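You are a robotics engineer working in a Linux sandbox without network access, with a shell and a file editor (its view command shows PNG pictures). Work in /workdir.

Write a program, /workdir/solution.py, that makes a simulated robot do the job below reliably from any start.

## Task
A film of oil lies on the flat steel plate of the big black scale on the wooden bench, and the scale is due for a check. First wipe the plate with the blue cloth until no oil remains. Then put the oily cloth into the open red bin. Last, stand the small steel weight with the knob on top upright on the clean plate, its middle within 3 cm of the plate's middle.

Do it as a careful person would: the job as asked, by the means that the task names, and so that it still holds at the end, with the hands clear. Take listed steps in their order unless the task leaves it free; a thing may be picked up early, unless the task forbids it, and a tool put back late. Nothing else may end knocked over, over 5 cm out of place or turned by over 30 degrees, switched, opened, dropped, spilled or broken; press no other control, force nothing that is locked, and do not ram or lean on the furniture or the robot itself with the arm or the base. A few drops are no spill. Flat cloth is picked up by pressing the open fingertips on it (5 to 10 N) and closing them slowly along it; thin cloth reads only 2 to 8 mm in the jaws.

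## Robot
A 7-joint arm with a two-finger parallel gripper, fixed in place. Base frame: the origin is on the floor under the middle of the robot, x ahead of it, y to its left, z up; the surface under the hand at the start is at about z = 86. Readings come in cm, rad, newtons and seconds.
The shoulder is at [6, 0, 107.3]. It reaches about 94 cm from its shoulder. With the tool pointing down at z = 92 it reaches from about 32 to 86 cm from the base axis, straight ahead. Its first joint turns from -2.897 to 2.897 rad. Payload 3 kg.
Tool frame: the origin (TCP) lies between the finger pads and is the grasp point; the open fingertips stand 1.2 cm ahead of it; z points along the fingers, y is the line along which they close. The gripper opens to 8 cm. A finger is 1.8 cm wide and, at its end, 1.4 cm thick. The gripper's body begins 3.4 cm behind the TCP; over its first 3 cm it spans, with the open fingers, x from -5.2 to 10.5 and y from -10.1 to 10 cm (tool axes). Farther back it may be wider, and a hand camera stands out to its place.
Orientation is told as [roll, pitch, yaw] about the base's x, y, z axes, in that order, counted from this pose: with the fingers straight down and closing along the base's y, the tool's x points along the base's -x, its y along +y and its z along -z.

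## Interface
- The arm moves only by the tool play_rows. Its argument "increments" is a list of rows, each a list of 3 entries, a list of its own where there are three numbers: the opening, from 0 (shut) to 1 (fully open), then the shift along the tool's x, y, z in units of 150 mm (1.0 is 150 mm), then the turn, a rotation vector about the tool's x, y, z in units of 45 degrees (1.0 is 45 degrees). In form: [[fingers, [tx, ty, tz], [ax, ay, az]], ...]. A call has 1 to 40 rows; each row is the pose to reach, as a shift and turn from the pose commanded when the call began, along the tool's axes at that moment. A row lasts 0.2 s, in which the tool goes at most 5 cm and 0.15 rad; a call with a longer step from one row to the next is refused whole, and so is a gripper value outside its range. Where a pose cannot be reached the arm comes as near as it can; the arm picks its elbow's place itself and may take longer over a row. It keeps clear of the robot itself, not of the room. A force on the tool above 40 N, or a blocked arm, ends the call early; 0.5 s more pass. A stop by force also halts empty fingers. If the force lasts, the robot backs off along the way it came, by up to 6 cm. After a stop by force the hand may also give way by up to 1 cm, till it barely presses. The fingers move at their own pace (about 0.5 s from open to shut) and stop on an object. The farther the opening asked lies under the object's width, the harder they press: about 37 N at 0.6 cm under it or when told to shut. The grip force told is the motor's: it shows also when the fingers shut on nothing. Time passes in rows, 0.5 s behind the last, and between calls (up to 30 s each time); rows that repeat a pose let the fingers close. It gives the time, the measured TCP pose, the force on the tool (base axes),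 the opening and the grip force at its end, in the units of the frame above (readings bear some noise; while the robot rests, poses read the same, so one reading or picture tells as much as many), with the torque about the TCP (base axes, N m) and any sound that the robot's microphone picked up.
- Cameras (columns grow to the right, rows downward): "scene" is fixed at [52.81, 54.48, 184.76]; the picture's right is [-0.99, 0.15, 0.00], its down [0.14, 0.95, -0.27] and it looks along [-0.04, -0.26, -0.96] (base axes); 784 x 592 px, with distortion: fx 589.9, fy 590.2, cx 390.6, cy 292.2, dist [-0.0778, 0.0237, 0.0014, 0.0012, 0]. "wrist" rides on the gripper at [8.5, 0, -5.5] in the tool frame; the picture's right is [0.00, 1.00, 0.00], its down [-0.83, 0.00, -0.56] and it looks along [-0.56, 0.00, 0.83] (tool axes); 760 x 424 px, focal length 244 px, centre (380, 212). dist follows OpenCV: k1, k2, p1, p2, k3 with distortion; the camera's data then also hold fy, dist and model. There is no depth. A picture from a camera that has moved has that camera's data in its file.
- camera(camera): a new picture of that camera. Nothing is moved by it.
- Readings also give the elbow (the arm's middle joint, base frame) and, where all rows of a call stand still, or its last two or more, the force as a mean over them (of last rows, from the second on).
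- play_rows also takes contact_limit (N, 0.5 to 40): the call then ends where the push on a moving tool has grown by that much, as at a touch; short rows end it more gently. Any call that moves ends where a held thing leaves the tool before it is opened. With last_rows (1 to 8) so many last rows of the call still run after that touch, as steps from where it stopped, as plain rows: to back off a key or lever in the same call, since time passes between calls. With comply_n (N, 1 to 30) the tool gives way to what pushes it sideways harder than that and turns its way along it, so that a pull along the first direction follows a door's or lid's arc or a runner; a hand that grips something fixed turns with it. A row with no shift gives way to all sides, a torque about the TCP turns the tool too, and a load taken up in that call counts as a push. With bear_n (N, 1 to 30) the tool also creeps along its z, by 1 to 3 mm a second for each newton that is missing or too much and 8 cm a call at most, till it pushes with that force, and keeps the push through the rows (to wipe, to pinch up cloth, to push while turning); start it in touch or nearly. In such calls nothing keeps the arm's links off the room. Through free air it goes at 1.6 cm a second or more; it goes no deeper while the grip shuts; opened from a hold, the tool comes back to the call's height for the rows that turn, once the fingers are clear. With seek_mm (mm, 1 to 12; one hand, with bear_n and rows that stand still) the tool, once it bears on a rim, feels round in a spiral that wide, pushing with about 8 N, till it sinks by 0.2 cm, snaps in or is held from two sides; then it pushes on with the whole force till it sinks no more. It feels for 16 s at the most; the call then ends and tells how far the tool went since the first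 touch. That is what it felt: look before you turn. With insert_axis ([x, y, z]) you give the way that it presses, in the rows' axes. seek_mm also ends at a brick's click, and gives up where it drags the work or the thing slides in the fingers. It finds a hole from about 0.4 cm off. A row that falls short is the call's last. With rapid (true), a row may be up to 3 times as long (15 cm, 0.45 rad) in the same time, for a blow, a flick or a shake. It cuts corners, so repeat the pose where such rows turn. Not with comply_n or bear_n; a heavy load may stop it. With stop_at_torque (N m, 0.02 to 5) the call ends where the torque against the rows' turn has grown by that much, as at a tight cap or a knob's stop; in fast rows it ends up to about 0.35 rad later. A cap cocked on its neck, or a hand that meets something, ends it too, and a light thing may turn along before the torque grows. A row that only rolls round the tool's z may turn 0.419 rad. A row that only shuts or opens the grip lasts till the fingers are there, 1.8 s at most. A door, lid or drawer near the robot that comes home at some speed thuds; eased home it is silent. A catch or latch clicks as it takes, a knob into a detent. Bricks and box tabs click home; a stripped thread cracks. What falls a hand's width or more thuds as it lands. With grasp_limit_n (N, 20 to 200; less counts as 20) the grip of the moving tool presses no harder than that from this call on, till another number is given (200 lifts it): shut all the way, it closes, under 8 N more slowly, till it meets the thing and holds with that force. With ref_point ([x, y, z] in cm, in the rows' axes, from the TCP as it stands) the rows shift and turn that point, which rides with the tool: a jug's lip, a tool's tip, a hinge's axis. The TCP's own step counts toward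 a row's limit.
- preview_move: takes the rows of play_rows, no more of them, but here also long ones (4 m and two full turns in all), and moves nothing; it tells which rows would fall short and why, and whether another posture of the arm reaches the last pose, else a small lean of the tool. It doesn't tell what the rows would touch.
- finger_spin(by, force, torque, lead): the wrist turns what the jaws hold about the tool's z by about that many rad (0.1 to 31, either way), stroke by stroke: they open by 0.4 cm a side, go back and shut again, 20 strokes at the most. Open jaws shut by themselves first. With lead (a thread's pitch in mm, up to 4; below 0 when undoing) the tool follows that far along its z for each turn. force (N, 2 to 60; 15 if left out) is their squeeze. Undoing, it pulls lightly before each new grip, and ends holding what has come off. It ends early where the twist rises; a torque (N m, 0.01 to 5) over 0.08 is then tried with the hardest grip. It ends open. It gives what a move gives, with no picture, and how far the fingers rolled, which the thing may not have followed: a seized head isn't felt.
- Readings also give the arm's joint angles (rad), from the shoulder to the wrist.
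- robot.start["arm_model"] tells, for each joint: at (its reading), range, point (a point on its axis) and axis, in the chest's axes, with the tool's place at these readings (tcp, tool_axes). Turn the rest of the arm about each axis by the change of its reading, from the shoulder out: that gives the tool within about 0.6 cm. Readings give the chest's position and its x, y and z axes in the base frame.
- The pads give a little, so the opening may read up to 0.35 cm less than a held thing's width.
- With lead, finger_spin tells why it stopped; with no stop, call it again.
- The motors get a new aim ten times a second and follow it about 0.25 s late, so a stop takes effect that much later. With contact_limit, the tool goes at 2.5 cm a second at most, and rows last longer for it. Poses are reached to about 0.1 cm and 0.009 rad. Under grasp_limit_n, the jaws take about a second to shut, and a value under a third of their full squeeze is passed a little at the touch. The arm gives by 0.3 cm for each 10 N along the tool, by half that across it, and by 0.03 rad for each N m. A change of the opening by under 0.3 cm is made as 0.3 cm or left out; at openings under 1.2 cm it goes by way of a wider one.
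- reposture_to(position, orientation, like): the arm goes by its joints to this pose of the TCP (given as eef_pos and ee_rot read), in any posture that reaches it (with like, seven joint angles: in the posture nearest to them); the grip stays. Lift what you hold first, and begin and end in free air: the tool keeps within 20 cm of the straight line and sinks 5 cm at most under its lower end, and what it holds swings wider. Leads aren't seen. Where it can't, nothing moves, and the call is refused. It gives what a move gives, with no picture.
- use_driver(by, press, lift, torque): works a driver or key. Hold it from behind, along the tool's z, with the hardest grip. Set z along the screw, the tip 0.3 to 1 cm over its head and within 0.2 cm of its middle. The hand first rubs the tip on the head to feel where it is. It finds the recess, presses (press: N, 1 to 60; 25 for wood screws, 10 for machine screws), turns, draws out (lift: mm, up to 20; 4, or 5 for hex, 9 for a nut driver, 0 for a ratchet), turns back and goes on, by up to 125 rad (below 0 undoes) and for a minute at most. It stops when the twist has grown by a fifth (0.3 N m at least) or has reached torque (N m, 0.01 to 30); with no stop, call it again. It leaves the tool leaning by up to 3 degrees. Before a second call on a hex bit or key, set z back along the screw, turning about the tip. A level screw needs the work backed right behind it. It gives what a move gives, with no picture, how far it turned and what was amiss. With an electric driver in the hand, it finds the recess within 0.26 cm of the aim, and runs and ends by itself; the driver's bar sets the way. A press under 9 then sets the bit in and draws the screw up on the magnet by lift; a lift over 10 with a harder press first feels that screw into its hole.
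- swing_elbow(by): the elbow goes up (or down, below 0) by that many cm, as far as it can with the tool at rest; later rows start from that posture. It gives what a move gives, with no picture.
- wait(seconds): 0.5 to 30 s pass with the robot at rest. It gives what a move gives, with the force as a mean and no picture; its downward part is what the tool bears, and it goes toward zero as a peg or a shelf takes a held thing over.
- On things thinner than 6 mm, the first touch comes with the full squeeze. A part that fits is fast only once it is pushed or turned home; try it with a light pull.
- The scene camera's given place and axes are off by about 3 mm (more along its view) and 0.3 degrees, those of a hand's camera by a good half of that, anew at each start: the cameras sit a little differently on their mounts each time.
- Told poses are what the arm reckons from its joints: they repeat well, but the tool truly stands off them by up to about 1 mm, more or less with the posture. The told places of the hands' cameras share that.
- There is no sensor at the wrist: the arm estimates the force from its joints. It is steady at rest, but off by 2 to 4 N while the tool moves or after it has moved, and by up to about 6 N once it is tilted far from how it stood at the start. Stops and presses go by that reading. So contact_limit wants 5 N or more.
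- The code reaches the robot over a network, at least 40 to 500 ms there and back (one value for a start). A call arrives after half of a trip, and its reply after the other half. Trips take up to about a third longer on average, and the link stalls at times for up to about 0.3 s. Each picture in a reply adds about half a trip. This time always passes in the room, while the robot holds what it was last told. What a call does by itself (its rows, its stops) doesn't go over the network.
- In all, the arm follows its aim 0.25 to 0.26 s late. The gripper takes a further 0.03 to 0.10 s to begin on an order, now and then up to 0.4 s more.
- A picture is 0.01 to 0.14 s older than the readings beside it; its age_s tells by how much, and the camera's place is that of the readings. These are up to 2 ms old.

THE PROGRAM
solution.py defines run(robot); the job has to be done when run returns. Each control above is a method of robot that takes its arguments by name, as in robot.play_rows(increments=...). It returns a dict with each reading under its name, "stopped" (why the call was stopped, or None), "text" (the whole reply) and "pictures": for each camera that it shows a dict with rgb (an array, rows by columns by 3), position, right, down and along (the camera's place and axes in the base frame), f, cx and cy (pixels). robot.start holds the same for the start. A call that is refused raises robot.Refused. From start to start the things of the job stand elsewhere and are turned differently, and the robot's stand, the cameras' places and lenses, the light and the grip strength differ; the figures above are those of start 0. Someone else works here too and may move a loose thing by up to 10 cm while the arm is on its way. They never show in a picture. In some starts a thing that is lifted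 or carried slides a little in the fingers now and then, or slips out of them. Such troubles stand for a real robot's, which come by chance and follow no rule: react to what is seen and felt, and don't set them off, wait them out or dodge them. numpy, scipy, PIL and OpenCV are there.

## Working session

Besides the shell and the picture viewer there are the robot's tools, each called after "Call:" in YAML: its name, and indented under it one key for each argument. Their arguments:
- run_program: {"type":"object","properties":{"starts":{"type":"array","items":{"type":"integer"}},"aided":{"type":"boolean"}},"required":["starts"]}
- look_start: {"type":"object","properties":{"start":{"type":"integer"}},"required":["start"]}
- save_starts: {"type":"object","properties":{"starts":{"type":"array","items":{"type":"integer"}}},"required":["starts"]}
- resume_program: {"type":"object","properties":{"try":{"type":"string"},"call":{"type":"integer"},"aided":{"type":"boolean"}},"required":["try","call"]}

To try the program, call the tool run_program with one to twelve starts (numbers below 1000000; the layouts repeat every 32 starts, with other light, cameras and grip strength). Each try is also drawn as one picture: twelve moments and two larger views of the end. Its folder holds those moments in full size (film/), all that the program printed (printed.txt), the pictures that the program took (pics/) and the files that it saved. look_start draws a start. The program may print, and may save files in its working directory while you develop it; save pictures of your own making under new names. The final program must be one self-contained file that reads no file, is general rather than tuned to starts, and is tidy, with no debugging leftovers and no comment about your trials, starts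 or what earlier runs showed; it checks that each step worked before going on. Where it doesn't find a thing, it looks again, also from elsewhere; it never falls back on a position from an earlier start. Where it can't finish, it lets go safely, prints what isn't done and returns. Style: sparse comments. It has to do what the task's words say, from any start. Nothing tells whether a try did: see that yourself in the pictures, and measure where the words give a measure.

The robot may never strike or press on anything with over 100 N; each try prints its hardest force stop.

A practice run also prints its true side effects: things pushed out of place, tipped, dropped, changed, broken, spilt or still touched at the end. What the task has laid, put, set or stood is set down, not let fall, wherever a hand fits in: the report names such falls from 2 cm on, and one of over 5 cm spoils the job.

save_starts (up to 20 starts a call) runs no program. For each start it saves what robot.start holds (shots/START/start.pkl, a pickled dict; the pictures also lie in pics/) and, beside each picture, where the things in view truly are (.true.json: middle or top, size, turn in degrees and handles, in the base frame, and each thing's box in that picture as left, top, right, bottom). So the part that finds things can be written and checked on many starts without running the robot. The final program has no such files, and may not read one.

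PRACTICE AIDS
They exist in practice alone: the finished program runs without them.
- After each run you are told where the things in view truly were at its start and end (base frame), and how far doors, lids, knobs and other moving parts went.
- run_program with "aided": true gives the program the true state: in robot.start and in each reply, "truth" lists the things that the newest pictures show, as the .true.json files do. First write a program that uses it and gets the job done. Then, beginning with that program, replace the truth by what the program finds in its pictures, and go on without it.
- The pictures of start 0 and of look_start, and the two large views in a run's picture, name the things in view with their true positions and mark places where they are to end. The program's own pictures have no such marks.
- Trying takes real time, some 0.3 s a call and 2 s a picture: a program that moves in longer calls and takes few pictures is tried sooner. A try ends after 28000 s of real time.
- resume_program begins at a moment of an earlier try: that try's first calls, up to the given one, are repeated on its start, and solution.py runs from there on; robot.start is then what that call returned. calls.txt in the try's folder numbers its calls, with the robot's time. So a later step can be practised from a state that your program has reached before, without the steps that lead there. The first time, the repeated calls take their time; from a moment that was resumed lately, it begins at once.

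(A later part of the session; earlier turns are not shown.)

View /workdir/out/a.png

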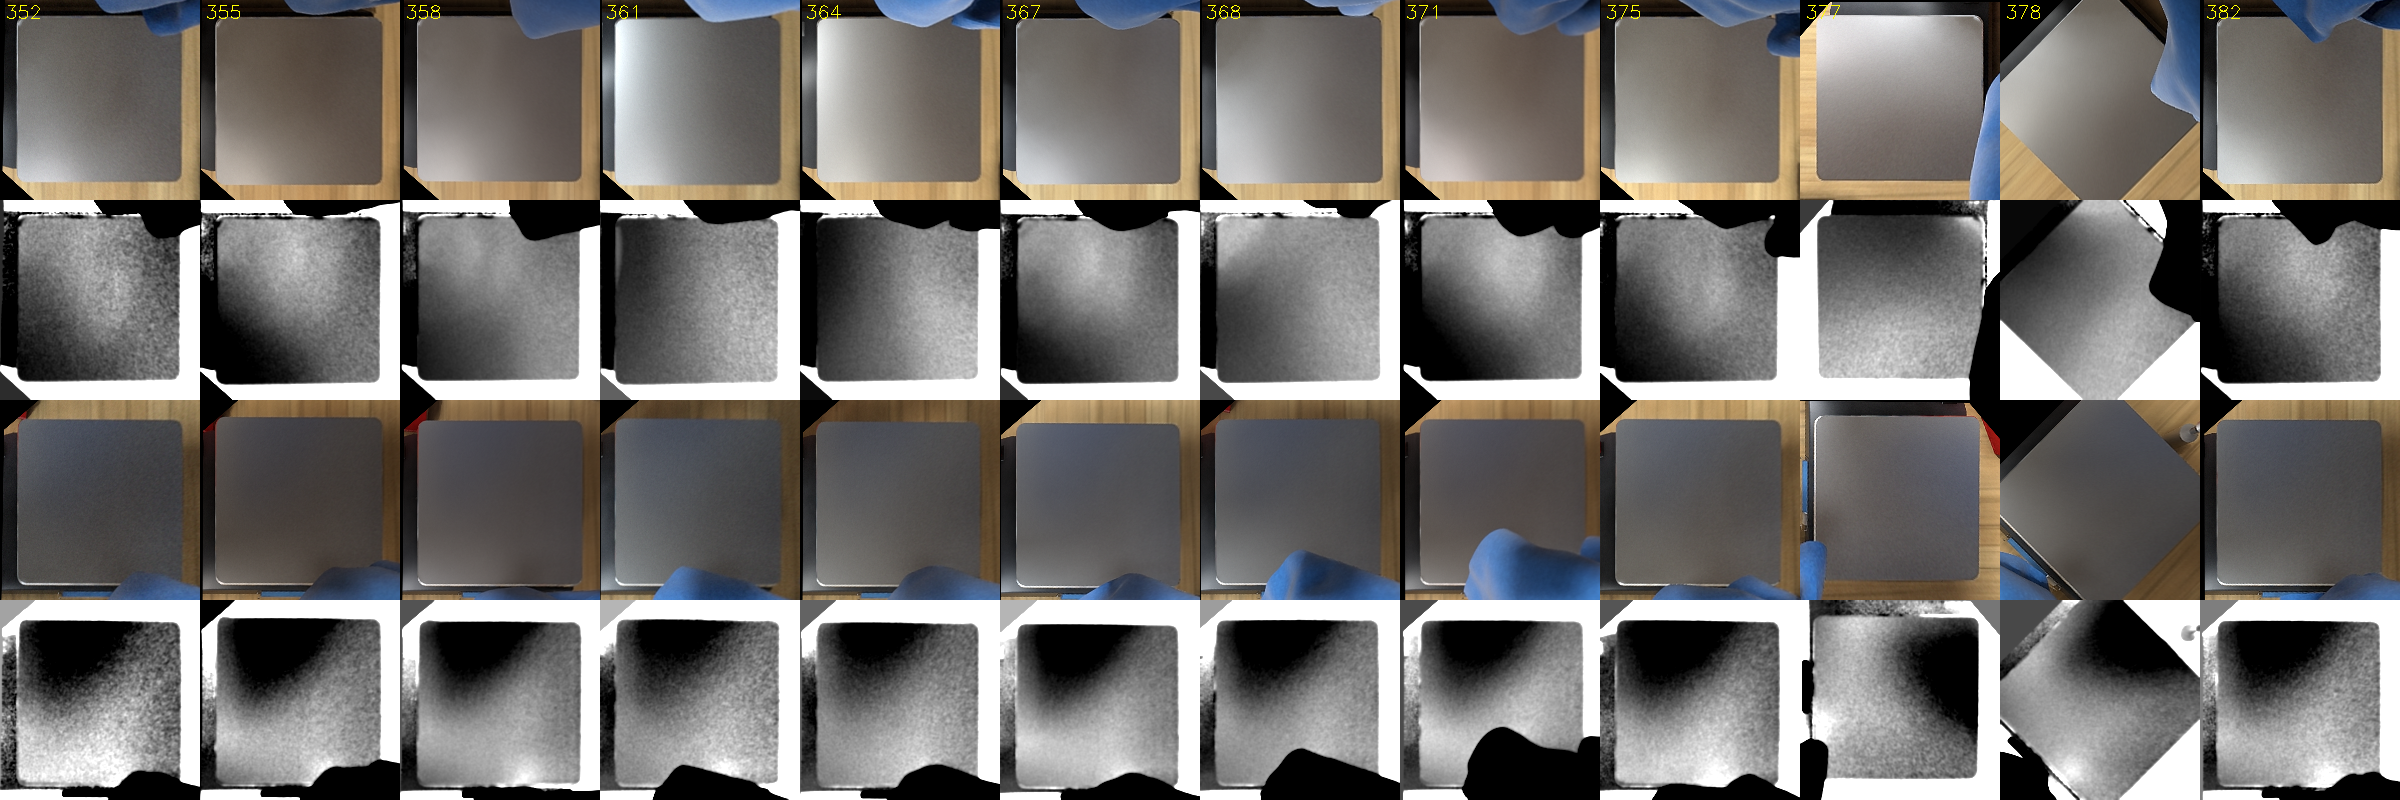

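```bash
cd /workdir; sed -n 520,990p solution.py
```

```text
def rotation_of(pose):
    pose = np.asarray(pose, float)
    zero = np.zeros_like(pose[..., 0])
    lean = Rotation.from_rotvec(np.stack([pose[..., 5], -pose[..., 4], zero], -1))
    yaw = Rotation.from_rotvec(np.stack([zero, zero, pose[..., 3]], -1))
    return (lean * yaw).as_matrix() @ FINGERS_DOWN


def shifted(pose, by):
    return pose + np.r_[by, 0, 0, 0]


def raised(pose, z):
    return np.r_[pose[:2], z, pose[3:]]


def drawn_back(pose, by):
    return shifted(pose, -by * rotation_of(pose)[:, 2])


class Arm:
    def __init__(self, robot):
        self.robot = robot
        self.state = robot.start
        self.opening = float(np.clip(self.gap / 8, 0, 1))
        model = robot.start["arm_model"]
        shoulder, elbow, wrist = (np.array(model["point"][k]) for k in (1, 3, 5))
        self.shoulder = shoulder + robot.start["chest position"]
        self.upper_arm = np.linalg.norm(elbow - shoulder)
        self.length = self.upper_arm + np.linalg.norm(wrist - elbow)
        offset = np.array(model["tool_axes"]) @ (wrist - model["tcp"])
        self.wrist_back, self.wrist_aside = -offset[2], np.hypot(*offset[:2])
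        self.roll_range = model["range"][6]

    @property
    def position(self):
        return np.array(self.state["eef_pos"], float)

    @property
    def rotation(self):
        return Rotation.from_euler("xyz", self.state["ee_rot"]).as_matrix() @ FINGERS_DOWN

    @property
    def gap(self):
        return self.state["finger_gap"]

    @property
    def pose(self):
        fingers = self.rotation[:, 2]
        lean = np.arccos(np.clip(-fingers[2], -1, 1)) * heading(bearing(fingers))
        upright = rotation_of(pose_of([0, 0, 0], 0, lean)) @ FINGERS_DOWN
        yaw = bearing(-(upright.T @ self.rotation)[:, 0])
        rough = self.facing(self.position) - self.state["joint angles"][6]
        return pose_of(self.position, rough + wrapped(yaw - rough), lean)

    def facing(self, place):
        return bearing(place[:2] - self.shoulder[:2])

    def within_roll(self, yaw, place):
        """The same yaw, counted so that it lies nearest to the middle of the last joint's range."""
        middle = self.facing(place) - np.mean(self.roll_range)
        return middle + wrapped(yaw - middle)

    def rows(self, poses, step, turn):
        position, rotation, last = self.position, self.rotation, self.pose
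        rows = []
        for pose in poses:
            change = pose - last
            count = max(1, int(np.ceil(max(np.linalg.norm(change[:3]) / step,
                                           (abs(change[3]) + np.linalg.norm(change[4:])) / turn))))
            for between in np.linspace(last, pose, count + 1)[1:]:
                shift = rotation.T @ (between[:3] - position) / 15
                spin = Rotation.from_matrix(rotation.T @ rotation_of(between)).as_rotvec() / (np.pi / 4)
                rows.append((between, [self.opening, shift.tolist(), spin.tolist()]))
            last = pose
        return rows

    def play(self, rows, **options):
        self.state = self.robot.play_rows(increments=rows, **options)
        return self.state["stopped"]

    def follow(self, poses, step=3.0, turn=0.13, **options):
        """Go through the poses in turn; returns why the arm stopped early, if it did."""
        for k, _ in enumerate(poses):
            rows = self.rows(poses[:k + 1], step, turn)
            if len(rows) > 39:
                part = poses[:k] or [rows[37][0]]
                return (self.follow(part, step, turn, **options)
                        or self.follow(poses[k:], step, turn, **options))
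        return self.play([row for _, row in rows + rows[-1:]], **options)

    def reaches(self, poses):
        rows = [row for _, row in self.rows(poses, 12, 0.5)]
        try:
            text = self.robot.preview_move(increments=rows)["text"]
        except self.robot.Refused:
            return False
        return "every row is in reach" in text

    def swing_to(self, pose):
        """Go there by the joints, into a posture with the elbow upright."""
        facing = self.facing(pose)
        self.state = self.robot.reposture_to(
            position=pose[:3].tolist(), like=[facing, -0.4, 0.0, 2.3, 0.0, 1.3, facing - pose[3]],
            orientation=Rotation.from_matrix(rotation_of(pose) @ FINGERS_DOWN).as_euler("xyz").tolist())

    def set_fingers(self, *gaps, **options):
        self.opening = gaps[-1] / 8
        return self.play([[gap / 8, [0, 0, 0], [0, 0, 0]] for gap in gaps], **options)

    def solids(self, camera):
        """Convex parts of the robot that stand in this camera's view."""
        hand = [box_corners((-2, 2), (-11, 11), (-3.4, -7 if camera == "wrist" else -12))]
        for side in (-1, 1):
            tip = box_corners((-1, 1), side * (self.gap / 2 + np.array([0, 1.5])), (1.3, -0.8))
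            root = box_corners((-1.3, 1.3), side * (self.gap / 2 + np.array([0, 2.9])), (-2.3, -3.6))
            hand.append(np.vstack([tip, root]))
        hand = [part @ self.rotation.T + self.position for part in hand]
        if camera == "wrist":
            return hand
        along, elbow = self.rotation[:, 2], np.array(self.state["elbow"])
        wrist = self.position - self.wrist_back * along
        bulge = 0.2 * elbow + 0.8 * wrist + 7 * unit(np.cross(elbow - self.shoulder, wrist - elbow))
        links = [(self.shoulder - 30 * UP, self.shoulder), (self.shoulder, elbow), (elbow, bulge, wrist),
                 (wrist, self.position - 14 * along)]
        ball = 7 * unit(box_corners(*[(-1, 0, 1)] * 3))
        return hand + [np.vstack([ball + joint for joint in link]) for link in links]

    def look(self, camera="wrist"):
        return Shot(self.robot.camera(camera=camera)["pictures"][camera], self.solids(camera))


# ---------------------------------------------------------------- keeping clear

UNSAFE = 100.0


def finger_points(gap):
    parts = []
    for side in (-1, 1):
        parts += [box_corners((-0.9, 0.9), side * (gap / 2 + np.array([0, 1.4])), (1.2, -0.6)),
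                  box_corners((-1.2, 1.2), side * (gap / 2 + np.array([1.0, 2.6])), (-2.3,))]
    return np.vstack(parts)


def body_points():
    """The gripper's body, the box on its one side, the camera on the other, and the last link."""
    across = np.linspace(-10.2, 10.2, 15)
    camera = [(x, y, z) for x, z in ((9.6, -4.9), (11.1, -6.8), (7.9, -6.2), (6.5, -7.5), (4.5, -8.3))
              for y in (-1.8, 1.8)]
    link = [np.r_[4.6 * heading(a), z] for a in np.arange(8) * np.pi / 4 for z in (-11, -20, -29)]
    return np.vstack([box_corners((-1.9, 1.9), across, (-3.4,)),
                      box_corners((-3.0, 3.0), across[::2], (-7.5, -12.0)),
                      box_corners((-5.3, -4.0, -3.0), (-1.8, 0, 1.8), (-4.4, -8.2)),
                      box_corners((-3.7, 3.7), (-9.0,), (-11.0, -15.0)), camera, link])


def rect_distance(points, rect, half, offset=0.0):
    """Signed distance in plan from a rectangle, whose middle lies offset along the yaw."""
    beyond = abs((points[..., :2] - rect.xy) @ turned(rect.yaw) - [offset, 0]) - half
    return np.linalg.norm(np.maximum(beyond, 0), axis=-1) + np.minimum(beyond.max(-1), 0)


def rect_corners(rect, half, top):
    corners = box_corners((-1, 1), (-1, 1), (BENCH, top))
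    corners[:, :2] = (corners[:, :2] * half) @ turned(rect.yaw).T + rect.xy
    return corners


def prism_distance(aside, above):
    return np.hypot(np.maximum(aside, 0), np.maximum(above, 0)) + np.minimum(np.maximum(aside, above), 0)


class Room:
    """What is known to stand on the bench, and how well poses of the hand keep off it."""

    def __init__(self, arm):
        self.arm = arm
        self.plate = self.bin = self.wall = self.weight = None
        self.clutter, self.failed = [], []
        self.body = body_points()

    def panel_distance(self, points):
        return rect_distance(points, self.plate, (PLATE_HALF + PANEL_DEPTH / 2, PLATE_HALF + 1),
                             0.5 - PANEL_DEPTH / 2)

    def ground(self, places):
        height = np.where(self.panel_distance(places) < 0, PANEL_Z, BENCH)
        return np.where(rect_distance(places, self.plate, PLATE_HALF) < 0, PLATE_Z, height)

    def along_plate(self, places):
        return (places[..., :2] - self.plate.xy) @ heading(self.plate.yaw)

    def fixture_distance(self, places):
        """Distance in plan from the scale and the bin."""
        distance = self.panel_distance(places)
        return np.minimum(distance, rect_distance(places, self.bin, BIN_HALF)) if self.bin else distance

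    def may_hold_cloth(self, xy):
        return np.linalg.norm(xy - self.arm.shoulder[:2]) < PINCH_REACH and self.wall_distance(xy) > 0

    def may_hold_weight(self, places):
        return ((self.fixture_distance(places) > 0.3) & (self.wall_distance(places) > 0.8 - HANDLE_DEPTH)
                & (self.along_plate(places) > -PLATE_HALF)
                | (rect_distance(places, self.plate, PLATE_HALF) < -0.5))

    def map_clutter(self, shots, thing):
        """Things may stand, or overhang, wherever no picture shows the bench or the thing to be picked up."""
        places = grid(thing.mean(0), 40, 0.5)
        known = (self.fixture_distance(places) < 1.5) | (self.wall_distance(places) < 0)
        fixtures = [rect_corners(self.plate, PLATE_HALF + 1, PLATE_Z)]
        if self.bin:
            fixtures.append(rect_corners(self.bin, BIN_HALF + 0.5, BIN_Z))
        low, high = known.copy(), known.copy()
        for shot in shots:
            low |= shot.sample(at_height(places, BENCH), shot.wood | shot.silhouette(thing)) > 0.5
            raised_places = at_height(places, CLUTTER_Z - 1)
            high |= shot.sample(raised_places, shot.wood | shot.silhouette(thing, *fixtures)) > 0.5
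            high |= self.wall_distance(shot.behind(raised_places, BENCH)) < -HANDLE_DEPTH
        low, high = (morph(free, cv2.MORPH_CLOSE, radius) for free, radius in ((low, 2), (high, 1)))
        # Wide things at the back of the bench may be tall.
        tall = morph(~low, cv2.MORPH_ERODE, 8) & (self.along_plate(places) > PLATE_HALF + 10)
        self.clutter = [(places[0, 0], 0.5 * ndimage.distance_transform_edt(~mask), top)
                        for mask, top in ((~(low & high), CLUTTER_Z), (tall, BENCH + 45)) if mask.any()]

    def wall_distance(self, points):
        if self.wall is None:
            return np.full(points.shape[:-1], 99.0)
        return (points[..., :2] - self.wall.xy) @ self.wall.normal - HANDLE_DEPTH

    def thing_distance(self, points, with_weight):
        z = points[..., 2]
        gaps = [z - BENCH,
                prism_distance(rect_distance(points, self.plate, PLATE_HALF), z - PLATE_Z),
                prism_distance(self.panel_distance(points), z - PANEL_Z - 0.4)]
        if self.bin:
            gaps.append(prism_distance(abs(rect_distance(points, self.bin, BIN_HALF) + 0.2) - 0.3, z - BIN_Z))
        if self.weight and with_weight:
            middle, upright = middle_of(self.weight), self.weight.axis[2]
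            aside = np.linalg.norm(points[..., :2] - middle[:2], axis=-1) - 2.8 + upright
            gaps.append(prism_distance(aside, z - middle[2] - 1.4 - 1.3 * upright))
        for corner, distance, top in self.clutter:
            cells = np.moveaxis((points[..., :2] - corner) / 0.5, -1, 0)
            aside = ndimage.map_coordinates(distance, cells, order=1, cval=9.0)
            gaps.append(prism_distance(aside, z - top) + 0.5)
        return np.min(gaps, 0)

    def rate(self, poses, gap, with_weight=False, support=None):
        """A cost for each pose that grows as it gets tight. The fingertips may touch the support."""
        arm, poses = self.arm, np.atleast_2d(poses)
        rotations = rotation_of(poses)
        fingers, body = (np.einsum("nij,pj->npi", rotations, points) + poses[:, None, :3]
                         for points in (finger_points(gap), self.body))
        if support is not None:
            fingers[..., 2] = np.maximum(fingers[..., 2], np.reshape(support, (-1, 1)) + 2.0)

        along = rotations[:, :, 2]
        flange = poses[:, :3] - arm.wrist_back * along
        to_shoulder = arm.shoulder - flange
        back = to_shoulder - np.sum(to_shoulder * along, -1, keepdims=True) * along
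        back /= np.linalg.norm(back, axis=-1, keepdims=True)
        wrist = flange + arm.wrist_aside * back
        span = np.linalg.norm(wrist - arm.shoulder, axis=-1)
        roll = np.arctan2(np.sum(np.cross(back, rotations[:, :, 0]) * along, -1),
                          np.sum(back * rotations[:, :, 0], -1))
        roll_spare = np.ptp(arm.roll_range) / 2 - abs(wrapped(roll - np.mean(arm.roll_range)))
        joint = wrist[:, None] + np.cross(along, back)[:, None] * np.array([-8, 0, 8])[:, None]

        tips = [(self.thing_distance(fingers, with_weight).min(1), 0.5),
                (self.wall_distance(fingers).min(1) + 0.3, 0.7)]
        rest = [(self.thing_distance(body, with_weight).min(1), 0.7),
                (self.thing_distance(joint, with_weight).min(1) - 6, 1.5),
                (self.wall_distance(body).min(1), 1.5),
                (self.wall_distance(joint).min(1) - 6, 1.5),
                (arm.length - span, 0.7), (span - 26, 3.0), (10 * roll_spare - 1.5, 2.0)]
        cost = sum(np.exp(np.minimum(-spare / scale, 30)) for spare, scale in tips + rest)
        return cost + 0.02 * roll ** 2 + UNSAFE * (np.min([spare for spare, _ in rest], 0) < 0.2)

    def like_failed(self, poses):
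        """A cost for grips that resemble one that has failed."""
        cost = np.zeros(len(poses))
        for change in (poses - pose for pose in self.failed):
            change[:, 3] = wrapped(change[:, 3], np.pi)
            cost += 6 * np.exp(-np.sum((change / [3, 3, 3, 0.45, 0.55, 0.55]) ** 2, 1))
        return cost

    def route(self, goal, gap, with_weight=True):
        """Poses that lead from here to the goal with the best clearance."""
        here = self.arm.pose
        routes = [[goal]]
        for rise, inward in product((0, 4, 10), (0, 0.4, 0.9)):
            ends = [raised(pose, max(here[2], goal[2]) + rise) for pose in (here, goal)]
            inner = [shifted(pose, inward * at_height(self.plate.xy - pose[:2], 0)) for pose in ends]
            routes.append([ends[0], *inner, ends[1], goal])

        def cost(poses):
            corners = np.array([here, *poses])
            between = np.linspace(corners[:-1], corners[1:], 12).reshape(-1, 6)
            length = np.linalg.norm(np.diff(corners[:, :3], axis=0), axis=1).sum()
            return self.rate(between, gap, with_weight).max() + 0.008 * length

        corners = np.array([here, *min(routes, key=cost)])
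        return list(corners[1:][np.linalg.norm(np.diff(corners, axis=0), axis=1) > 1e-3]) or [goal]


# ---------------------------------------------------------------- planning

Plan = namedtuple("Plan", "cost grip put gap width")
Pinch = namedtuple("Pinch", "cost pose gap press")


def grip_poses(arm, weight, wanted):
    """Ways to grip the weight: pose, cost, the weight's axis once the jaws have lined it up, its width."""
    for turn, pitch in product(np.radians(np.arange(-180, 180, 5)), np.radians(np.arange(-48, 46, 4))):
        lean = np.sign(pitch) * at_height(heading(turn), 0)
        if weight.axis[2] > 0.5:
            for height, back in product((2.6, 3.0, 3.4), (0, 0.35)):
                pose = pitched(weight.foot + height * UP - back * lean, arm.within_roll(turn, weight.foot), pitch)
                yield pose, 0.1 * pitch ** 2 + 0.15 * (height - 2.6) + 0.4 * back, weight.axis, 2 * RADIUS
            continue
        yaw = arm.within_roll(bearing(weight.axis) + turn, weight.foot)
        lean = np.sign(pitch) * at_height(heading(yaw), 0)
        skew = wrapped(turn, np.pi / 2)
        across = abs(wrapped(turn, np.pi)) < np.pi / 4
        if wanted == "stand" and not (across and abs(skew) < 0.2 and lean @ weight.axis < 0 and abs(pitch) > 0.4):
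            continue
        axis = at_height(heading(bearing(weight.axis) + skew), 0)
        lowest = 1.2 * np.cos(pitch) + 0.9 * abs(np.sin(pitch)) + 0.3 - RADIUS
        along = TOP / 2 if not across else 2.3 if wanted == "stand" else 1.8
        for higher, back in ((0, 0), (0.4, 0), (0, 0.7), (0, 1.4))[:4 if across and wanted == "lay" else 3]:
            place = weight.foot + along * weight.axis + (lowest + higher) * UP - back * lean
            yield (pitched(place, yaw, pitch), 0.5 * higher + 0.6 * back + (2.5 if across else 6.0) * skew ** 2
                   + 0.5 * (not across), axis, 2 * RADIUS if across else TOP)


def rated_grips(room, weight, wanted, count):
    """The best grips, each with the weight's foot and axis in the tool's frame."""
    poses, costs, axes, widths = (np.array(column) for column in zip(*grip_poses(room.arm, weight, wanted)))
    support = weight.foot[2] - RADIUS * (1 - weight.axis[2])
    gaps, tightness = np.zeros(len(poses)), np.full(len(poses), np.inf)
    for width, gap, extra in ((2 * RADIUS, 5.6, 0), (2 * RADIUS, 4.2, 0.4), (TOP, 7.8, 0), (TOP, 6.8, 0.4)):
        chosen = np.flatnonzero(widths == width)
        if len(chosen):
            cost = room.rate(poses[chosen], gap, support=support) + extra
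            gaps[chosen[cost < tightness[chosen]]] = gap
            tightness[chosen] = np.minimum(tightness[chosen], cost)
    costs += tightness + room.like_failed(poses)
    for k in np.argsort(costs)[:count]:
        rotation, place = rotation_of(poses[k]), poses[k][:3]
        to_foot = weight.foot - place
        if weight.axis[2] < 0.5:
            to_foot[:2] = turned(bearing(axes[k]) - bearing(weight.axis)) @ to_foot[:2]
        yield Plan(costs[k], poses[k], None, gaps[k], widths[k]), rotation.T @ to_foot, rotation.T @ axes[k]


def put_poses(room, pitches):
    yaws = room.arm.within_roll(np.radians(np.arange(-180, 180, 15)), room.plate.xy)
    return np.array([pitched(np.zeros(3), yaw, pitch) for yaw, pitch in product(yaws, pitches)])


def standing_plans(room, weight, count=16):
    """Grips from which the weight can be stood on the plate; a few degrees of tilt right themselves."""
    puts = put_poses(room, np.radians(np.arange(-56, 46, 4)))
    rotations = rotation_of(puts)
    for plan, foot, axis in rated_grips(room, weight, "stand", count):
        tilt = np.arccos(np.clip((rotations @ axis)[:, 2], -1, 1))
        fit = tilt < (0.02 if weight.axis[2] > 0.5 else 0.33)
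        if fit.any():
            poses = puts[fit].copy()
            feet = at_height(room.plate.xy, PLATE_Z) + RADIUS * np.sin(tilt[fit, None]) * UP
            poses[:, :3] = feet - rotations[fit] @ foot
            cost = (plan.cost + room.rate(poses, plan.gap, support=PLATE_Z) + 8 * tilt[fit] ** 2
                    + 0.03 * (poses[:, 3] - plan.grip[3]) ** 2)
            yield plan._replace(cost=cost.min(), put=poses[cost.argmin()])


def laying_plans(room, weight, count=10):
    """Grips for a weight that lies awkwardly, to lay it on the plate so that it can then be stood up."""
    ease = []
    for angle in np.arange(12) * np.pi / 6:
        axis = at_height(heading(angle), 0)
        laid = Weight(at_height(room.plate.xy, PLATE_Z + RADIUS) - TOP / 2 * axis, axis, 1)
        ease.append(min([plan.cost for plan in standing_plans(room, laid, 3)], default=UNSAFE))
    for plan, foot, axis in rated_grips(room, weight, "lay", count):
        poses = put_poses(room, [plan.grip[4:] @ heading(plan.grip[3])])
        rotations = rotation_of(poses)
        axes = rotations @ axis
        poses[:, :3] = at_height(room.plate.xy, PLATE_Z + RADIUS) - rotations @ (foot + TOP / 2 * axis)
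        later = np.interp(np.arctan2(axes[:, 1], axes[:, 0]), np.arange(12) * np.pi / 6, ease, period=2 * np.pi)
        cost = (plan.cost + room.rate(poses, plan.gap, support=PLATE_Z) + 0.5 * later + 0.8
                + 0.03 * (poses[:, 3] - plan.grip[3]) ** 2)
        yield plan._replace(cost=cost.min(), put=poses[cost.argmin()])


def view_poses(room, target, distance, turn=0.0):
    """Poses from which the hand's camera sees the target from as nearly above as the room allows."""
    arm, poses, costs = room.arm, [], []
    for yaw, pitch, slant in product(np.radians(np.arange(-90, 91, 15)), (0, 0.2, 0.4), (0.3, 0.45, 0.6, 0.8)):
        if 0.1 < slant - pitch < 0.7:
            pose = pitched(np.zeros(3), arm.facing(target) + yaw, pitch)
            camera = target + distance * np.r_[-np.sin(slant) * heading(pose[3]), np.cos(slant)]
            poses.append(shifted(pose, camera - rotation_of(pose) @ CAMERA))
            costs.append(0.5 * slant ** 2 + 0.2 * pitch + 0.2 * (yaw - turn) ** 2)
    costs = costs + 3 * room.rate(poses, 8.0, with_weight=True)
    return [poses[k] for k in np.argsort(costs)[:10] if costs[k] < UNSAFE]


def pinches(room, cloth):
    """Ways to take the cloth near its middle, the best first.

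    The fingertips press on it where it lies level; else they close round the heap, as low as they can go.
    """
    middle = np.linalg.norm(cloth.places - cloth.xy, axis=1).argmin()
    spots = cloth.places[np.r_[middle, np.flatnonzero(cloth.depth > 1.0)[::25]]]
    poses = np.array([pose_of(np.r_[xy, room.ground(xy) + 1.4], room.arm.facing(xy) + turn)
                      for xy, turn in product(spots, np.radians(np.arange(-90, 90, 15)))])
    floors, across = poses[:, 2] - 1.4, heading(poses[:, 3] + np.pi / 2).T
    off_middle = 0.3 * np.linalg.norm(poses[:, :2] - cloth.xy, axis=1)
    found = []

    def offer(poses, costs, gap, press):
        costs = costs + off_middle + 0.2 * (8 - gap) + room.like_failed(poses)
        if room.bin:
            sweep = poses[:, :2] + np.linspace(-gap / 2 - 1, gap / 2 + 1, 9)[:, None, None] * across
            grips_bin = (abs(rect_distance(sweep, room.bin, BIN_HALF)).min(0) < 1.8) & (poses[:, 2] < BIN_Z + 1.6)
            costs += UNSAFE * grips_bin
        found.extend(Pinch(costs[k], poses[k], gap, press) for k in np.argsort(costs)[:4] if costs[k] < UNSAFE)

    for gap in (8.0, 5.0):
        tips = poses[:, None, :2] + (gap / 2 + 0.7) * np.stack([-across, across], 1)
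        level = (room.ground(tips) == floors[:, None]).all(1) & (abs(floors - PANEL_Z) > 0.1)
        off_cloth = spatial.cKDTree(cloth.places).query(tips)[0].sum(1)
        offer(poses, room.rate(poses, gap, True, floors) + off_cloth + UNSAFE * ~level, gap, True)
        for z in np.arange(BENCH + 2, PLATE_Z + 3, 0.7) if cloth.crumpled else ():
            heaps = poses.copy()
            heaps[:, 2] = z
            closing = np.max([room.rate(heaps, width, True) for width in (gap, gap / 2, 0)], 0)
            offer(heaps, closing + 1.5 + 0.6 * abs(z - floors), gap, False)
    return sorted(found, key=lambda entry: entry.cost)[:10]


def wiping_paths(plate, oil):
    """Blot each oily spot and draw it inward, then spiral inward both ways, to keep drops off the edge."""
    left = np.zeros((1, 2)) if oil is None or not len(oil) else (oil - plate.xy) @ turned(plate.yaw)
    while len(left):
        spot = np.linalg.norm(left - left[0], axis=1) < 9
        middle = np.clip(left[spot].mean(0), 0.8 - PLATE_HALF, PLATE_HALF - 0.8)
        yield [middle] * 10 + [np.clip(middle, -4, 4)]
        left = left[~spot]
    for way in (1, -1):
        yield [min(WIPE_REACH, 0.6 * k) * np.sqrt(2) * heading(np.pi * (1.25 - way * k / 2))
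               for k in range(18, -1, -1)]


def drop_poses(room):
    """Poses deep in the bin, with the hanging cloth's width along it.

    Far from the scale the hand leans, which keeps the forearm away from what stands beyond the bench.
    """
    away = room.bin.xy - room.plate.xy
    lean = np.arcsin(np.clip((np.linalg.norm(away) - 24) / 35, 0, 0.5)) * unit(away)
    poses, costs = [], []
    for side, skew, z in product((0, np.pi), (0, -0.2, 0.2), np.arange(BENCH + 3.5, BENCH + 10, 0.5)):
        yaw = room.arm.within_roll(room.bin.yaw + side + skew, room.bin.xy)
        poses.append(pose_of(at_height(room.bin.xy - 1.5 * lean, z), yaw, lean))
        costs.append(0.25 * (z - BENCH) + 5 * skew ** 2 + 0.3 * (yaw - room.arm.facing(room.bin.xy)) ** 2)
    costs = costs + room.rate(poses, 2.8)
    return [poses[k] for k in np.argsort(costs)[:10] if costs[k] < UNSAFE]


# ---------------------------------------------------------------- the job
```

```bash
cd /workdir; cat src/70_job.py
```

```text
# ---------------------------------------------------------------- the job

class Job:
    def __init__(self, robot):
        self.robot = robot
        self.arm = Arm(robot)
        self.room = Room(self.arm)
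        self.overview = Shot(robot.start["pictures"]["scene"], self.arm.solids("scene"))
        self.sightings = []
        self.cloth_xy = None

    def on_plate(self, x, y, z=PLATE_Z):
        plate = self.room.plate
        return at_height(plate.xy + turned(plate.yaw) @ [x, y], z)

    def over_plate(self, x, y, z):
        place = self.on_plate(x, y, z)
        return pose_of(place, self.arm.within_roll(self.room.plate.yaw, place))

    def go(self, goal, **options):
        stopped = self.arm.follow(self.room.route(goal, max(self.arm.gap, 3.0)), **options)
        if stopped:
            raise Hindered(stopped)

    def rise(self):
        self.arm.follow([raised(self.arm.pose, max(CARRY_Z, self.arm.position[2]))], step=2.0)

    def first_reachable(self, poses):
        return next((pose for pose in poses if self.arm.reaches([pose])), None)

    def touch_down(self, pose, limit):
        """Lower the hand toward the pose until it bears; a stop high above it has to repeat itself."""
        for _ in range(4):
            before = self.arm.position[2]
            stopped = self.arm.follow([shifted(pose, -1.5 * UP)], step=0.35, contact_limit=limit)
            if not stopped or "left the tool" in stopped:
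                return False
            if self.arm.position[2] < pose[2] + 0.4 or before - self.arm.position[2] < 0.35:
                return True
        return False

    # ------------------------------------------------------------ looking

    def find_scale(self):
        """Bring the hand over the plate; returns the picture that confirms it from there."""
        arm, room = self.arm, self.room
        shot = Shot(self.robot.start["pictures"]["wrist"], arm.solids("wrist"))
        for _ in range(4):
            room.plate = find_plate(self.overview, arm.shoulder, 80) or find_plate(shot, arm.shoulder, 80)
            if room.plate:
                arm.swing_to(self.over_plate(-2, 0, BENCH + 26))
                shot = arm.look()
                if self.update_plate(shot):
                    return shot
            aside = arm.facing(arm.position) - 0.45
            arm.swing_to(pose_of(at_height(arm.shoulder[:2] + 40 * heading(aside), BENCH + 32), aside))
            self.overview, shot = arm.look("scene"), arm.look()
        raise Failed("the scale was not found")

    def survey(self):
        room = self.room
        shot = self.find_scale()
        for attempt in range(2):
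            overview = self.look_from_above() if attempt else self.overview
            room.bin = find_bin(overview, room.plate.xy, 50) or room.bin
            room.wall = room.wall or find_wall(overview, room.plate.xy, 60, room.plate)
            cloth = find_cloth(overview, room.plate.xy, 45, room)
            if room.bin and cloth:
                break
        self.cloth_xy = cloth and cloth.xy
        self.update_wall(shot, room.plate.xy)
        if room.wall is None:
            self.look_at(self.on_plate(20, 18), 32, 0.0)
        room.weight = next(iter(self.weights_from_above(overview, WEIGHT_SURE)), None)

    def weights_from_above(self, shot, least):
        weights = find_weights(shot, self.on_plate(12, 14), 34, self.room, 3)
        return [weight for weight in weights if weight.score > least]

    def look(self):
        """A picture from the hand's camera; where it shows the plate, that is measured anew."""
        shot = self.arm.look()
        self.update_plate(shot)
        return shot

    def update_plate(self, shot):
        """Take the median of the sightings that agree with the newest one."""
        old = self.room.plate
        plate = find_plate(shot, old.xy, 12)
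        if plate:
            seen = np.r_[plate.xy, old.yaw + wrapped(plate.yaw - old.yaw, np.pi / 2)]
            self.sightings = [other for other in self.sightings
                              if np.linalg.norm((other - seen) * [1, 1, PLATE_HALF]) < 1.6] + [seen]
            middle = np.median(self.sightings, 0)
            self.room.plate = Rect(middle[:2], middle[2])
        return plate is not None

    def update_wall(self, shot, near):
        wall, old = find_wall(shot, near, 45, self.room.plate), self.room.wall
        if wall and (old is None or old.normal @ wall.normal > 0.99 and abs((wall.xy - old.xy) @ old.normal) < 3):
            self.room.wall = wall

    def look_from_above(self):
        self.go(self.over_plate(0, -8, BENCH + 24))
        self.overview = self.arm.look("scene")
        return self.overview

    def look_at(self, place, distance, turn):
        room = self.room
        target = at_height(place, room.ground(place[:2]) + 2)
        known = room.wall
        # Where the cabinet has not been seen, it may stand right behind the target.
        room.wall = known or Wall(target[:2] + 3 * heading(room.plate.yaw), -heading(room.plate.yaw))
        try:
            pose = self.first_reachable(view_poses(room, target, distance, turn))
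            if pose is None:
                return None
            self.go(pose)
        finally:
            room.wall = known
        shot = self.look()
        self.update_wall(shot, place)
        return shot

    def search(self, hint, from_above, close_up, distance):
        """Look with the hand's camera at the hint, then where the scene camera suggests, then all over.

        close_up(shot, place) gives the thing, its place and whether it is sure, or nothing.
        """
        def places():
            if hint is not None:
                yield hint
            yield from from_above(self.look_from_above())
            for x, y in ((24, 22), (24, 0), (20, 40), (4, 28), (0, 0), (4, -22)):
                yield self.on_plate(x, y)

        self.arm.opening = 1.0
        for turn in (0.0, 0.8):
            for place in places():
                aim, was_sure = place, False
                for _ in range(2):
                    shot = self.look_at(aim, distance, turn)
                    found = shot and close_up(shot, aim)
                    if not found:
                        break
                    thing, seen_at, sure = found
                    if (sure or was_sure) and np.linalg.norm(seen_at[:2] - aim[:2]) < 5:
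                        return thing, shot
                    aim, was_sure = seen_at, sure
        return None, None

    # ------------------------------------------------------------ the cloth

    def find_cloth(self):
        def from_above(shot):
            cloth = find_cloth(shot, self.room.plate.xy, 45, self.room)
            return [cloth.xy] if cloth else []

        def close_up(shot, place):
            cloth = find_cloth(shot, place, 14, self.room)
            return cloth and (cloth, cloth.xy, True)

        cloth, shot = self.search(self.cloth_xy, from_above, close_up, 30)
        if cloth is None:
            raise Failed("the cloth was not found")
        self.cloth_xy = cloth.xy
        return cloth, shot

    def holds_cloth(self):
        return 0.12 < self.arm.gap < 2.5 and self.arm.opening == 0

    def take_cloth(self):
        if self.holds_cloth():
            return
        arm, room = self.arm, self.room
        cloth, shot = self.find_cloth()
        room.map_clutter([self.overview, shot], np.c_[cloth.places, room.ground(cloth.places)])
        pinch = next((entry for entry in pinches(room, cloth) if arm.reaches([entry.pose])), None)
        if pinch is None:
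            raise Hindered("the cloth cannot be reached")
        _, pose, gap, press = pinch
        arm.opening = gap / 8
        self.go(shifted(pose, 10 * UP))
        near = self.look()
        blue, valid = near.sample(np.c_[cloth.places, room.ground(cloth.places)], near.blue, near.valid)
        if blue.sum() < (0.4 if cloth.crumpled else 0.8) * valid.sum():
            raise Hindered("the cloth is not where it was seen")
        arm.follow([shifted(pose, (3 if press else 6) * UP)], step=2.0)
        if press:
            self.touch_down(pose, 6)
            arm.set_fingers(*[gap] * 4, bear_n=7)
            arm.set_fingers(*np.linspace(gap, 0, 14), 0, 0, bear_n=7)
        else:
            arm.follow([pose], step=0.5, contact_limit=6)
            arm.set_fingers(*np.linspace(gap, 0, 8), 0, 0)
        arm.follow([raised(arm.pose, max(CARRY_Z, pose[2] + 16))], step=2.5)
        if not self.holds_cloth():
            room.failed.append(pose)
            raise Hindered("the cloth did not stay in the fingers")

    def with_cloth(self, action, *arguments):
        """Do a step of the cloth's work; after a mishap, rise and begin that step again."""
        for _ in range(7):
            try:
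                return action(*arguments)
            except Hindered as trouble:
                print("Trying again:", trouble)
                self.cloth_xy = self.arm.position[:2]
                self.rise()
        raise Failed("the cloth could not be handled")

    def oil_left(self):
        """Oily places on the plate, as seen past the hanging cloth from both sides."""
        shots = []
        for side in (19, -19):
            self.go(self.over_plate(-2, side, CARRY_Z + 3))
            shots.append(self.look())
        return find_oil(shots, self.room.plate)

    def wipe_along(self, path):
        arm = self.arm
        self.take_cloth()
        self.go(self.over_plate(*path[0], CARRY_Z))
        self.go(self.over_plate(*path[0], PLATE_Z + 4.5))
        if not self.touch_down(self.over_plate(*path[0], PLATE_Z + 1.8), 6):
            raise Hindered("the cloth did not meet the plate")
        stopped = arm.follow([self.over_plate(*xy, arm.position[2]) for xy in path[1:]], step=1.8, bear_n=7)
        if stopped or not self.holds_cloth():
            raise Hindered(stopped or "the cloth slipped out")
        self.go(raised(arm.pose, CARRY_Z))

    def wipe_plate(self):
        self.with_cloth(self.take_cloth)
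        oil = self.with_cloth(self.oil_left)
        for _ in range(4):
            for path in wiping_paths(self.room.plate, oil):
                self.with_cloth(self.wipe_along, path)
            oil = self.with_cloth(self.oil_left)
            if oil is not None and not len(oil):
                return
        raise Failed("the plate does not look clean")

    def see_bin(self):
        """Find the bin with the hand's camera from between it and the scale, else with the scene camera."""
        arm, room = self.arm, self.room
        for attempt in range(4):
            if room.bin is None or attempt:
                room.bin = find_bin(self.look_from_above(), room.plate.xy, 50) or room.bin
            place = room.bin.xy if room.bin else self.on_plate(-12, 30 * (-1) ** attempt)[:2]
            way = bearing(place - room.plate.xy)
            yaw = arm.facing(place) + wrapped(way + np.pi / 2 - arm.facing(place), np.pi)
            self.go(pose_of(at_height(place - 16 * heading(way) + 3 * heading(yaw), CARRY_Z + 4), yaw))
            shot = self.look()
            found = find_bin(shot, place, 16)
            room.bin = found or room.bin
            if room.bin and (attempt > 1 or found and np.linalg.norm(found.xy - place) < 4):
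                return shot
        raise Failed("the bin was not found")

    def lay_cloth(self):
        arm = self.arm
        self.see_bin()
        pose = self.first_reachable(drop_poses(self.room))
        if pose is None:
            raise Failed("the bin cannot be reached")
        beside = np.r_[arm.position[:2], CARRY_Z, pose[3:]]
        stopped = (arm.follow([beside, raised(pose, CARRY_Z)], step=2.0)
                   or arm.follow([raised(pose, BIN_Z + 6)], step=1.5))
        if not stopped:
            arm.follow([pose], step=0.6, contact_limit=10)
            arm.set_fingers(1.4, 2.8, 2.8, 2.8)
        arm.follow([raised(arm.pose, max(arm.position[2], BIN_Z + 10)), beside], step=2.0)
        if stopped:
            raise Hindered(stopped)

    def cloth_is_in_bin(self, overhang):
        if self.holds_cloth():
            return False
        self.arm.opening = 1.0
        inside, outside = cloth_at_bin(self.see_bin(), self.room.bin)
        return inside > 6 and outside <= overhang * inside

    def bin_cloth(self):
        lays = 0
        while not self.cloth_is_in_bin(0.05 * max(lays, 1)):
            if lays == 4:
                raise Failed("the cloth does not lie in the bin")
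            self.take_cloth()
            self.lay_cloth()
            self.cloth_xy = self.room.bin.xy
            lays += 1

    # ------------------------------------------------------------ the weight

    def find_weight(self, hint):
        def from_above(shot):
            return [middle_of(weight) for weight in self.weights_from_above(shot, WEIGHT_MAYBE)]

        def close_up(shot, place):
            for weight in find_weights(shot, place, 14, self.room):
                if weight.score > WEIGHT_MAYBE:
                    # It shows faintly against the steel, but nothing else lies there.
                    on_steel = rect_distance(middle_of(weight), self.room.plate, PLATE_HALF) < -3
                    return weight, middle_of(weight), weight.score > WEIGHT_SURE or on_steel
            return None

        weight, shot = self.search(hint, from_above, close_up, 21)
        if weight is None:
            raise Failed("the weight was not found")
        return weight, shot

    def plan_for(self, weight, shot):
        room = self.room
        room.map_clutter([self.overview, shot], weight_hull(weight, 0.4))
        plans = list(standing_plans(room, weight))
        if weight.axis[2] < 0.5:
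            plans += laying_plans(room, weight)
        for plan in sorted(plans, key=lambda entry: entry.cost):
            if plan.cost < UNSAFE + 10 and self.arm.reaches([drawn_back(plan.grip, 7), plan.grip, plan.put]):
                return plan
        raise Hindered("the weight cannot be reached")

    def take_weight(self, weight, shot, plan):
        arm = self.arm
        arm.opening = plan.gap / 8
        self.go(drawn_back(plan.grip, 7))
        near = arm.look()
        if track_weight([near], weight, self.room).score < WEIGHT_MAYBE:
            raise Hindered("the weight is not where it was seen")
        change = middle_of(track_weight([shot, near], weight, self.room)) - middle_of(weight)
        if np.linalg.norm(change) > 0.8:
            raise Hindered("the weight has moved")
        grip = shifted(plan.grip, change)
        arm.follow([drawn_back(grip, 4)], step=1.5)
        arm.follow([grip], step=0.6, contact_limit=8)
        if np.linalg.norm(arm.position - grip[:3]) < 0.6:
            arm.set_fingers(plan.width + 0.7, 0, 0)
            if arm.gap > 2.2:
                return
        self.room.failed.append(grip)
        arm.set_fingers(plan.gap, plan.gap)
        arm.follow([drawn_back(grip, 7)], step=1.5)
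        raise Hindered("the fingers missed the weight")

    def put_weight(self, plan):
        arm = self.arm
        self.room.weight = None
        # High enough to clear the plate even if the weight slides down to its knob.
        over = raised(plan.put, PLATE_Z + TOP + 1.4)
        clear = drawn_back(arm.pose, 3)
        stopped = (arm.follow([clear, raised(clear, over[2])], step=1.5)
                   or arm.follow(self.room.route(over, arm.gap), step=2.5))
        if arm.gap < 0.8:
            raise Hindered("the weight slipped out")
        if stopped:
            self.go(over, step=1.5)
        if not self.touch_down(plan.put, 5):
            raise Hindered("the weight did not meet the plate")
        arm.set_fingers(min(arm.gap + 0.7, 8), plan.gap, plan.gap)
        arm.follow([drawn_back(arm.pose, 8)], step=2.0)

    def stand_weight(self):
        arm, room = self.arm, self.room
        self.overview = arm.look("scene")
        hint = room.weight and middle_of(room.weight)
        for _ in range(20):
            try:
                weight, shot = self.find_weight(hint)
                room.weight, hint = weight, middle_of(weight)
                if weight.axis[2] > 0.5 and np.linalg.norm(weight.foot[:2] - room.plate.xy) < 1.8:
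                    return
                plan = self.plan_for(weight, shot)
                self.take_weight(weight, shot, plan)
                hint = None
                self.put_weight(plan)
                hint = self.on_plate(0, 0)
            except Hindered as trouble:
                print("Trying again:", trouble)
                if hint is None:
                    hint = arm.position
                    self.let_go()
                    self.robot.wait(seconds=2)
        raise Failed("the weight does not stand on the plate")

    def let_go(self):
        """Lower whatever is held onto what lies below it, open the fingers and rise."""
        arm = self.arm
        if arm.opening == 0 and arm.gap > 0.12:
            self.touch_down(raised(arm.pose, BENCH + 2.5), 6)
            arm.set_fingers(*[min(arm.gap + 2.5, 8)] * 3)
        self.rise()


def run(robot):
    job = Job(robot)
    steps = [("finding the scale", job.survey), ("wiping the plate", job.wipe_plate),
             ("putting the cloth into the bin", lambda: job.with_cloth(job.bin_cloth)),
             ("standing the weight on the plate", job.stand_weight)]
    for k, (_, step) in enumerate(steps):
        try:
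            step()
        except (Failed, Hindered, robot.Refused) as trouble:
            print(f"Stopped: {trouble}. Not done: {'; '.join(name for name, _ in steps[k:])}.")
            job.let_go()
            return
    print("The plate is wiped, the cloth is in the bin and the weight stands on the plate.")
```

```bash
cd /workdir/dev; cat common.py | head -60; ls ../runs | tail -20; ls ../runs/031_start367 ../runs/031_start367/pics ../runs/031_start367/film; cat ../runs/031_start361/printed.txt; cat ../runs/031_start361/calls.txt | cut -c1-200 | head -120
```

```text
import pickle,json,numpy as np,cv2,glob
def load(i):
    s=pickle.load(open(f'/workdir/shots/{i}/start.pkl','rb'))
    T={}
    for c in ('scene','wrist'):
        for t in json.load(open(f'/workdir/shots/{i}/pics/000_{c}.true.json'))['things']:
            T.setdefault(t['name'],t)
    return s,T
def loadpic(path):
    p=json.load(open(path.replace('.png','.json')))
    for k in ('position','right','down','along','dist'):
        if k in p: p[k]=np.array(p[k],float)
    p['rgb']=np.ascontiguousarray(cv2.imread(path)[...,::-1])
    return p
def project(p,X):
    d=np.asarray(X,float)-p['position']
    z=d@p['along']; z=np.where(z>1e-3,z,np.nan)
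    x=d@p['right']/z; y=d@p['down']/z
    if 'dist' in p:
        k1,k2,p1,p2,k3=p['dist']; r=x*x+y*y
        g=1+k1*r+k2*r*r+k3*r**3
        x,y=x*g+2*p1*x*y+p2*(r+2*x*x), y*g+p1*(r+2*y*y)+2*p2*x*y
    return np.stack([p['f']*x+p['cx'],p.get('fy',p['f'])*y+p['cy']],-1)
def room(T):
    pan=T['postal scale pan top']; a=np.radians(pan['yaw']+90)
    return np.array(pan['top'][:2]),np.array([[np.cos(a),-np.sin(a)],[np.sin(a),np.cos(a)]])
def ortho(p,o,R,xr,yr,z,res):
    xs=np.arange(xr[0],xr[1],res); ys=np.arange(yr[1],yr[0],-res)
    X,Y=np.meshgrid(xs,ys)
    P=np.stack([X,Y],-1)@R.T+o
    uv=np.nan_to_num(project(p,np.dstack([P,np.full(X.shape,z)])),nan=-9).astype(np.float32)
    return cv2.remap(p['rgb'],uv[...,0],uv[...,1],cv2.INTER_CUBIC)
028_start336
028_start337
028_start338
028_start339
028_start340
028_start341
028_start342
030_start332
031_start352
031_start355
031_start358
031_start361
031_start364
031_start367
031_start368
031_start371
031_start375
031_start377
031_start378
031_start382
../runs/031_start367:
calls.txt
film
film.png
pics
printed.txt
solution.py

../runs/031_start367/film:
00_0s.png
01_18s.png
02_35s.png
03_47s.png
04_67s.png
05_84s.png
06_104s.png
07_122s.png
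08_147s.png
09_169s.png
10_201s.png
11_220s.png

../runs/031_start367/pics:
000_scene.json
000_scene.png
000_wrist.json
000_wrist.png
002_wrist.json
002_wrist.png
006_wrist.json
006_wrist.png
010_wrist.json
010_wrist.png
020_wrist.json
020_wrist.png
022_wrist.json
022_wrist.png
058_wrist.json
058_wrist.png
060_wrist.json
060_wrist.png
063_wrist.json
063_wrist.png
073_wrist.json
073_wrist.png
074_scene.json
074_scene.png
077_wrist.json
077_wrist.png
081_wrist.json
081_wrist.png
084_wrist.json
084_wrist.png
087_wrist.json
087_wrist.png
091_wrist.json
091_wrist.png
104_wrist.json
104_wrist.png
Trying again: stopped in row 1: the arm was blocked (arm near the robot's body); the commanded pose is now the measured one
The plate is wiped, the cloth is in the bin and the weight stands on the plate.
1 2.4 s reposture_to
2 2.5 s camera
3 9.2 s preview_move
4 12.1 s play_rows
5 12.2 s camera
6 12.5 s preview_move
7 14.3 s play_rows
8 14.4 s camera
9 16.0 s play_rows
10 19.0 s play_rows
11 20.3 s play_rows
12 24.3 s play_rows
13 26.6 s play_rows
14 28.4 s play_rows
15 28.5 s camera
16 32.4 s play_rows
17 32.4 s camera
18 35.0 s play_rows
19 36.6 s play_rows
20 39.3 s play_rows
21 42.0 s play_rows
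22 43.8 s play_rows
23 45.4 s play_rows
24 47.0 s play_rows
25 49.9 s play_rows
26 54.5 s play_rows
27 61.6 s play_rows
28 69.4 s play_rows
29 74.3 s play_rows
30 76.1 s play_rows
31 77.7 s play_rows
32 79.3 s play_rows
33 82.0 s play_rows
34 86.6 s play_rows
35 93.9 s play_rows
36 94.6 s play_rows
37 96.0 s play_rows
38 98.6 s play_rows
39 100.2 s play_rows
40 102.8 s play_rows
41 107.4 s play_rows
42 114.6 s play_rows
43 122.3 s play_rows
44 127.3 s play_rows
45 129.1 s play_rows
46 131.3 s play_rows
47 131.3 s camera
48 135.2 s play_rows
49 135.3 s camera
50 138.8 s play_rows
51 138.9 s camera
52 139.1 s preview_move
53 142.2 s play_rows
54 144.4 s play_rows
55 147.8 s play_rows
56 149.6 s play_rows
57 153.3 s play_rows
58 154.9 s play_rows
59 155.0 s camera
60 155.2 s camera
61 155.3 s preview_move
62 158.5 s play_rows
63 158.5 s camera
64 160.8 s preview_move
65 162.2 s play_rows
66 162.3 s camera
67 163.8 s play_rows
68 166.1 s play_rows
69 167.5 s play_rows
70 169.8 s play_rows
71 176.0 s play_rows
72 179.1 s play_rows
73 180.6 s play_rows
74 182.4 s play_rows
75 182.4 s preview_move
76 187.2 s play_rows
77 187.3 s camera
```

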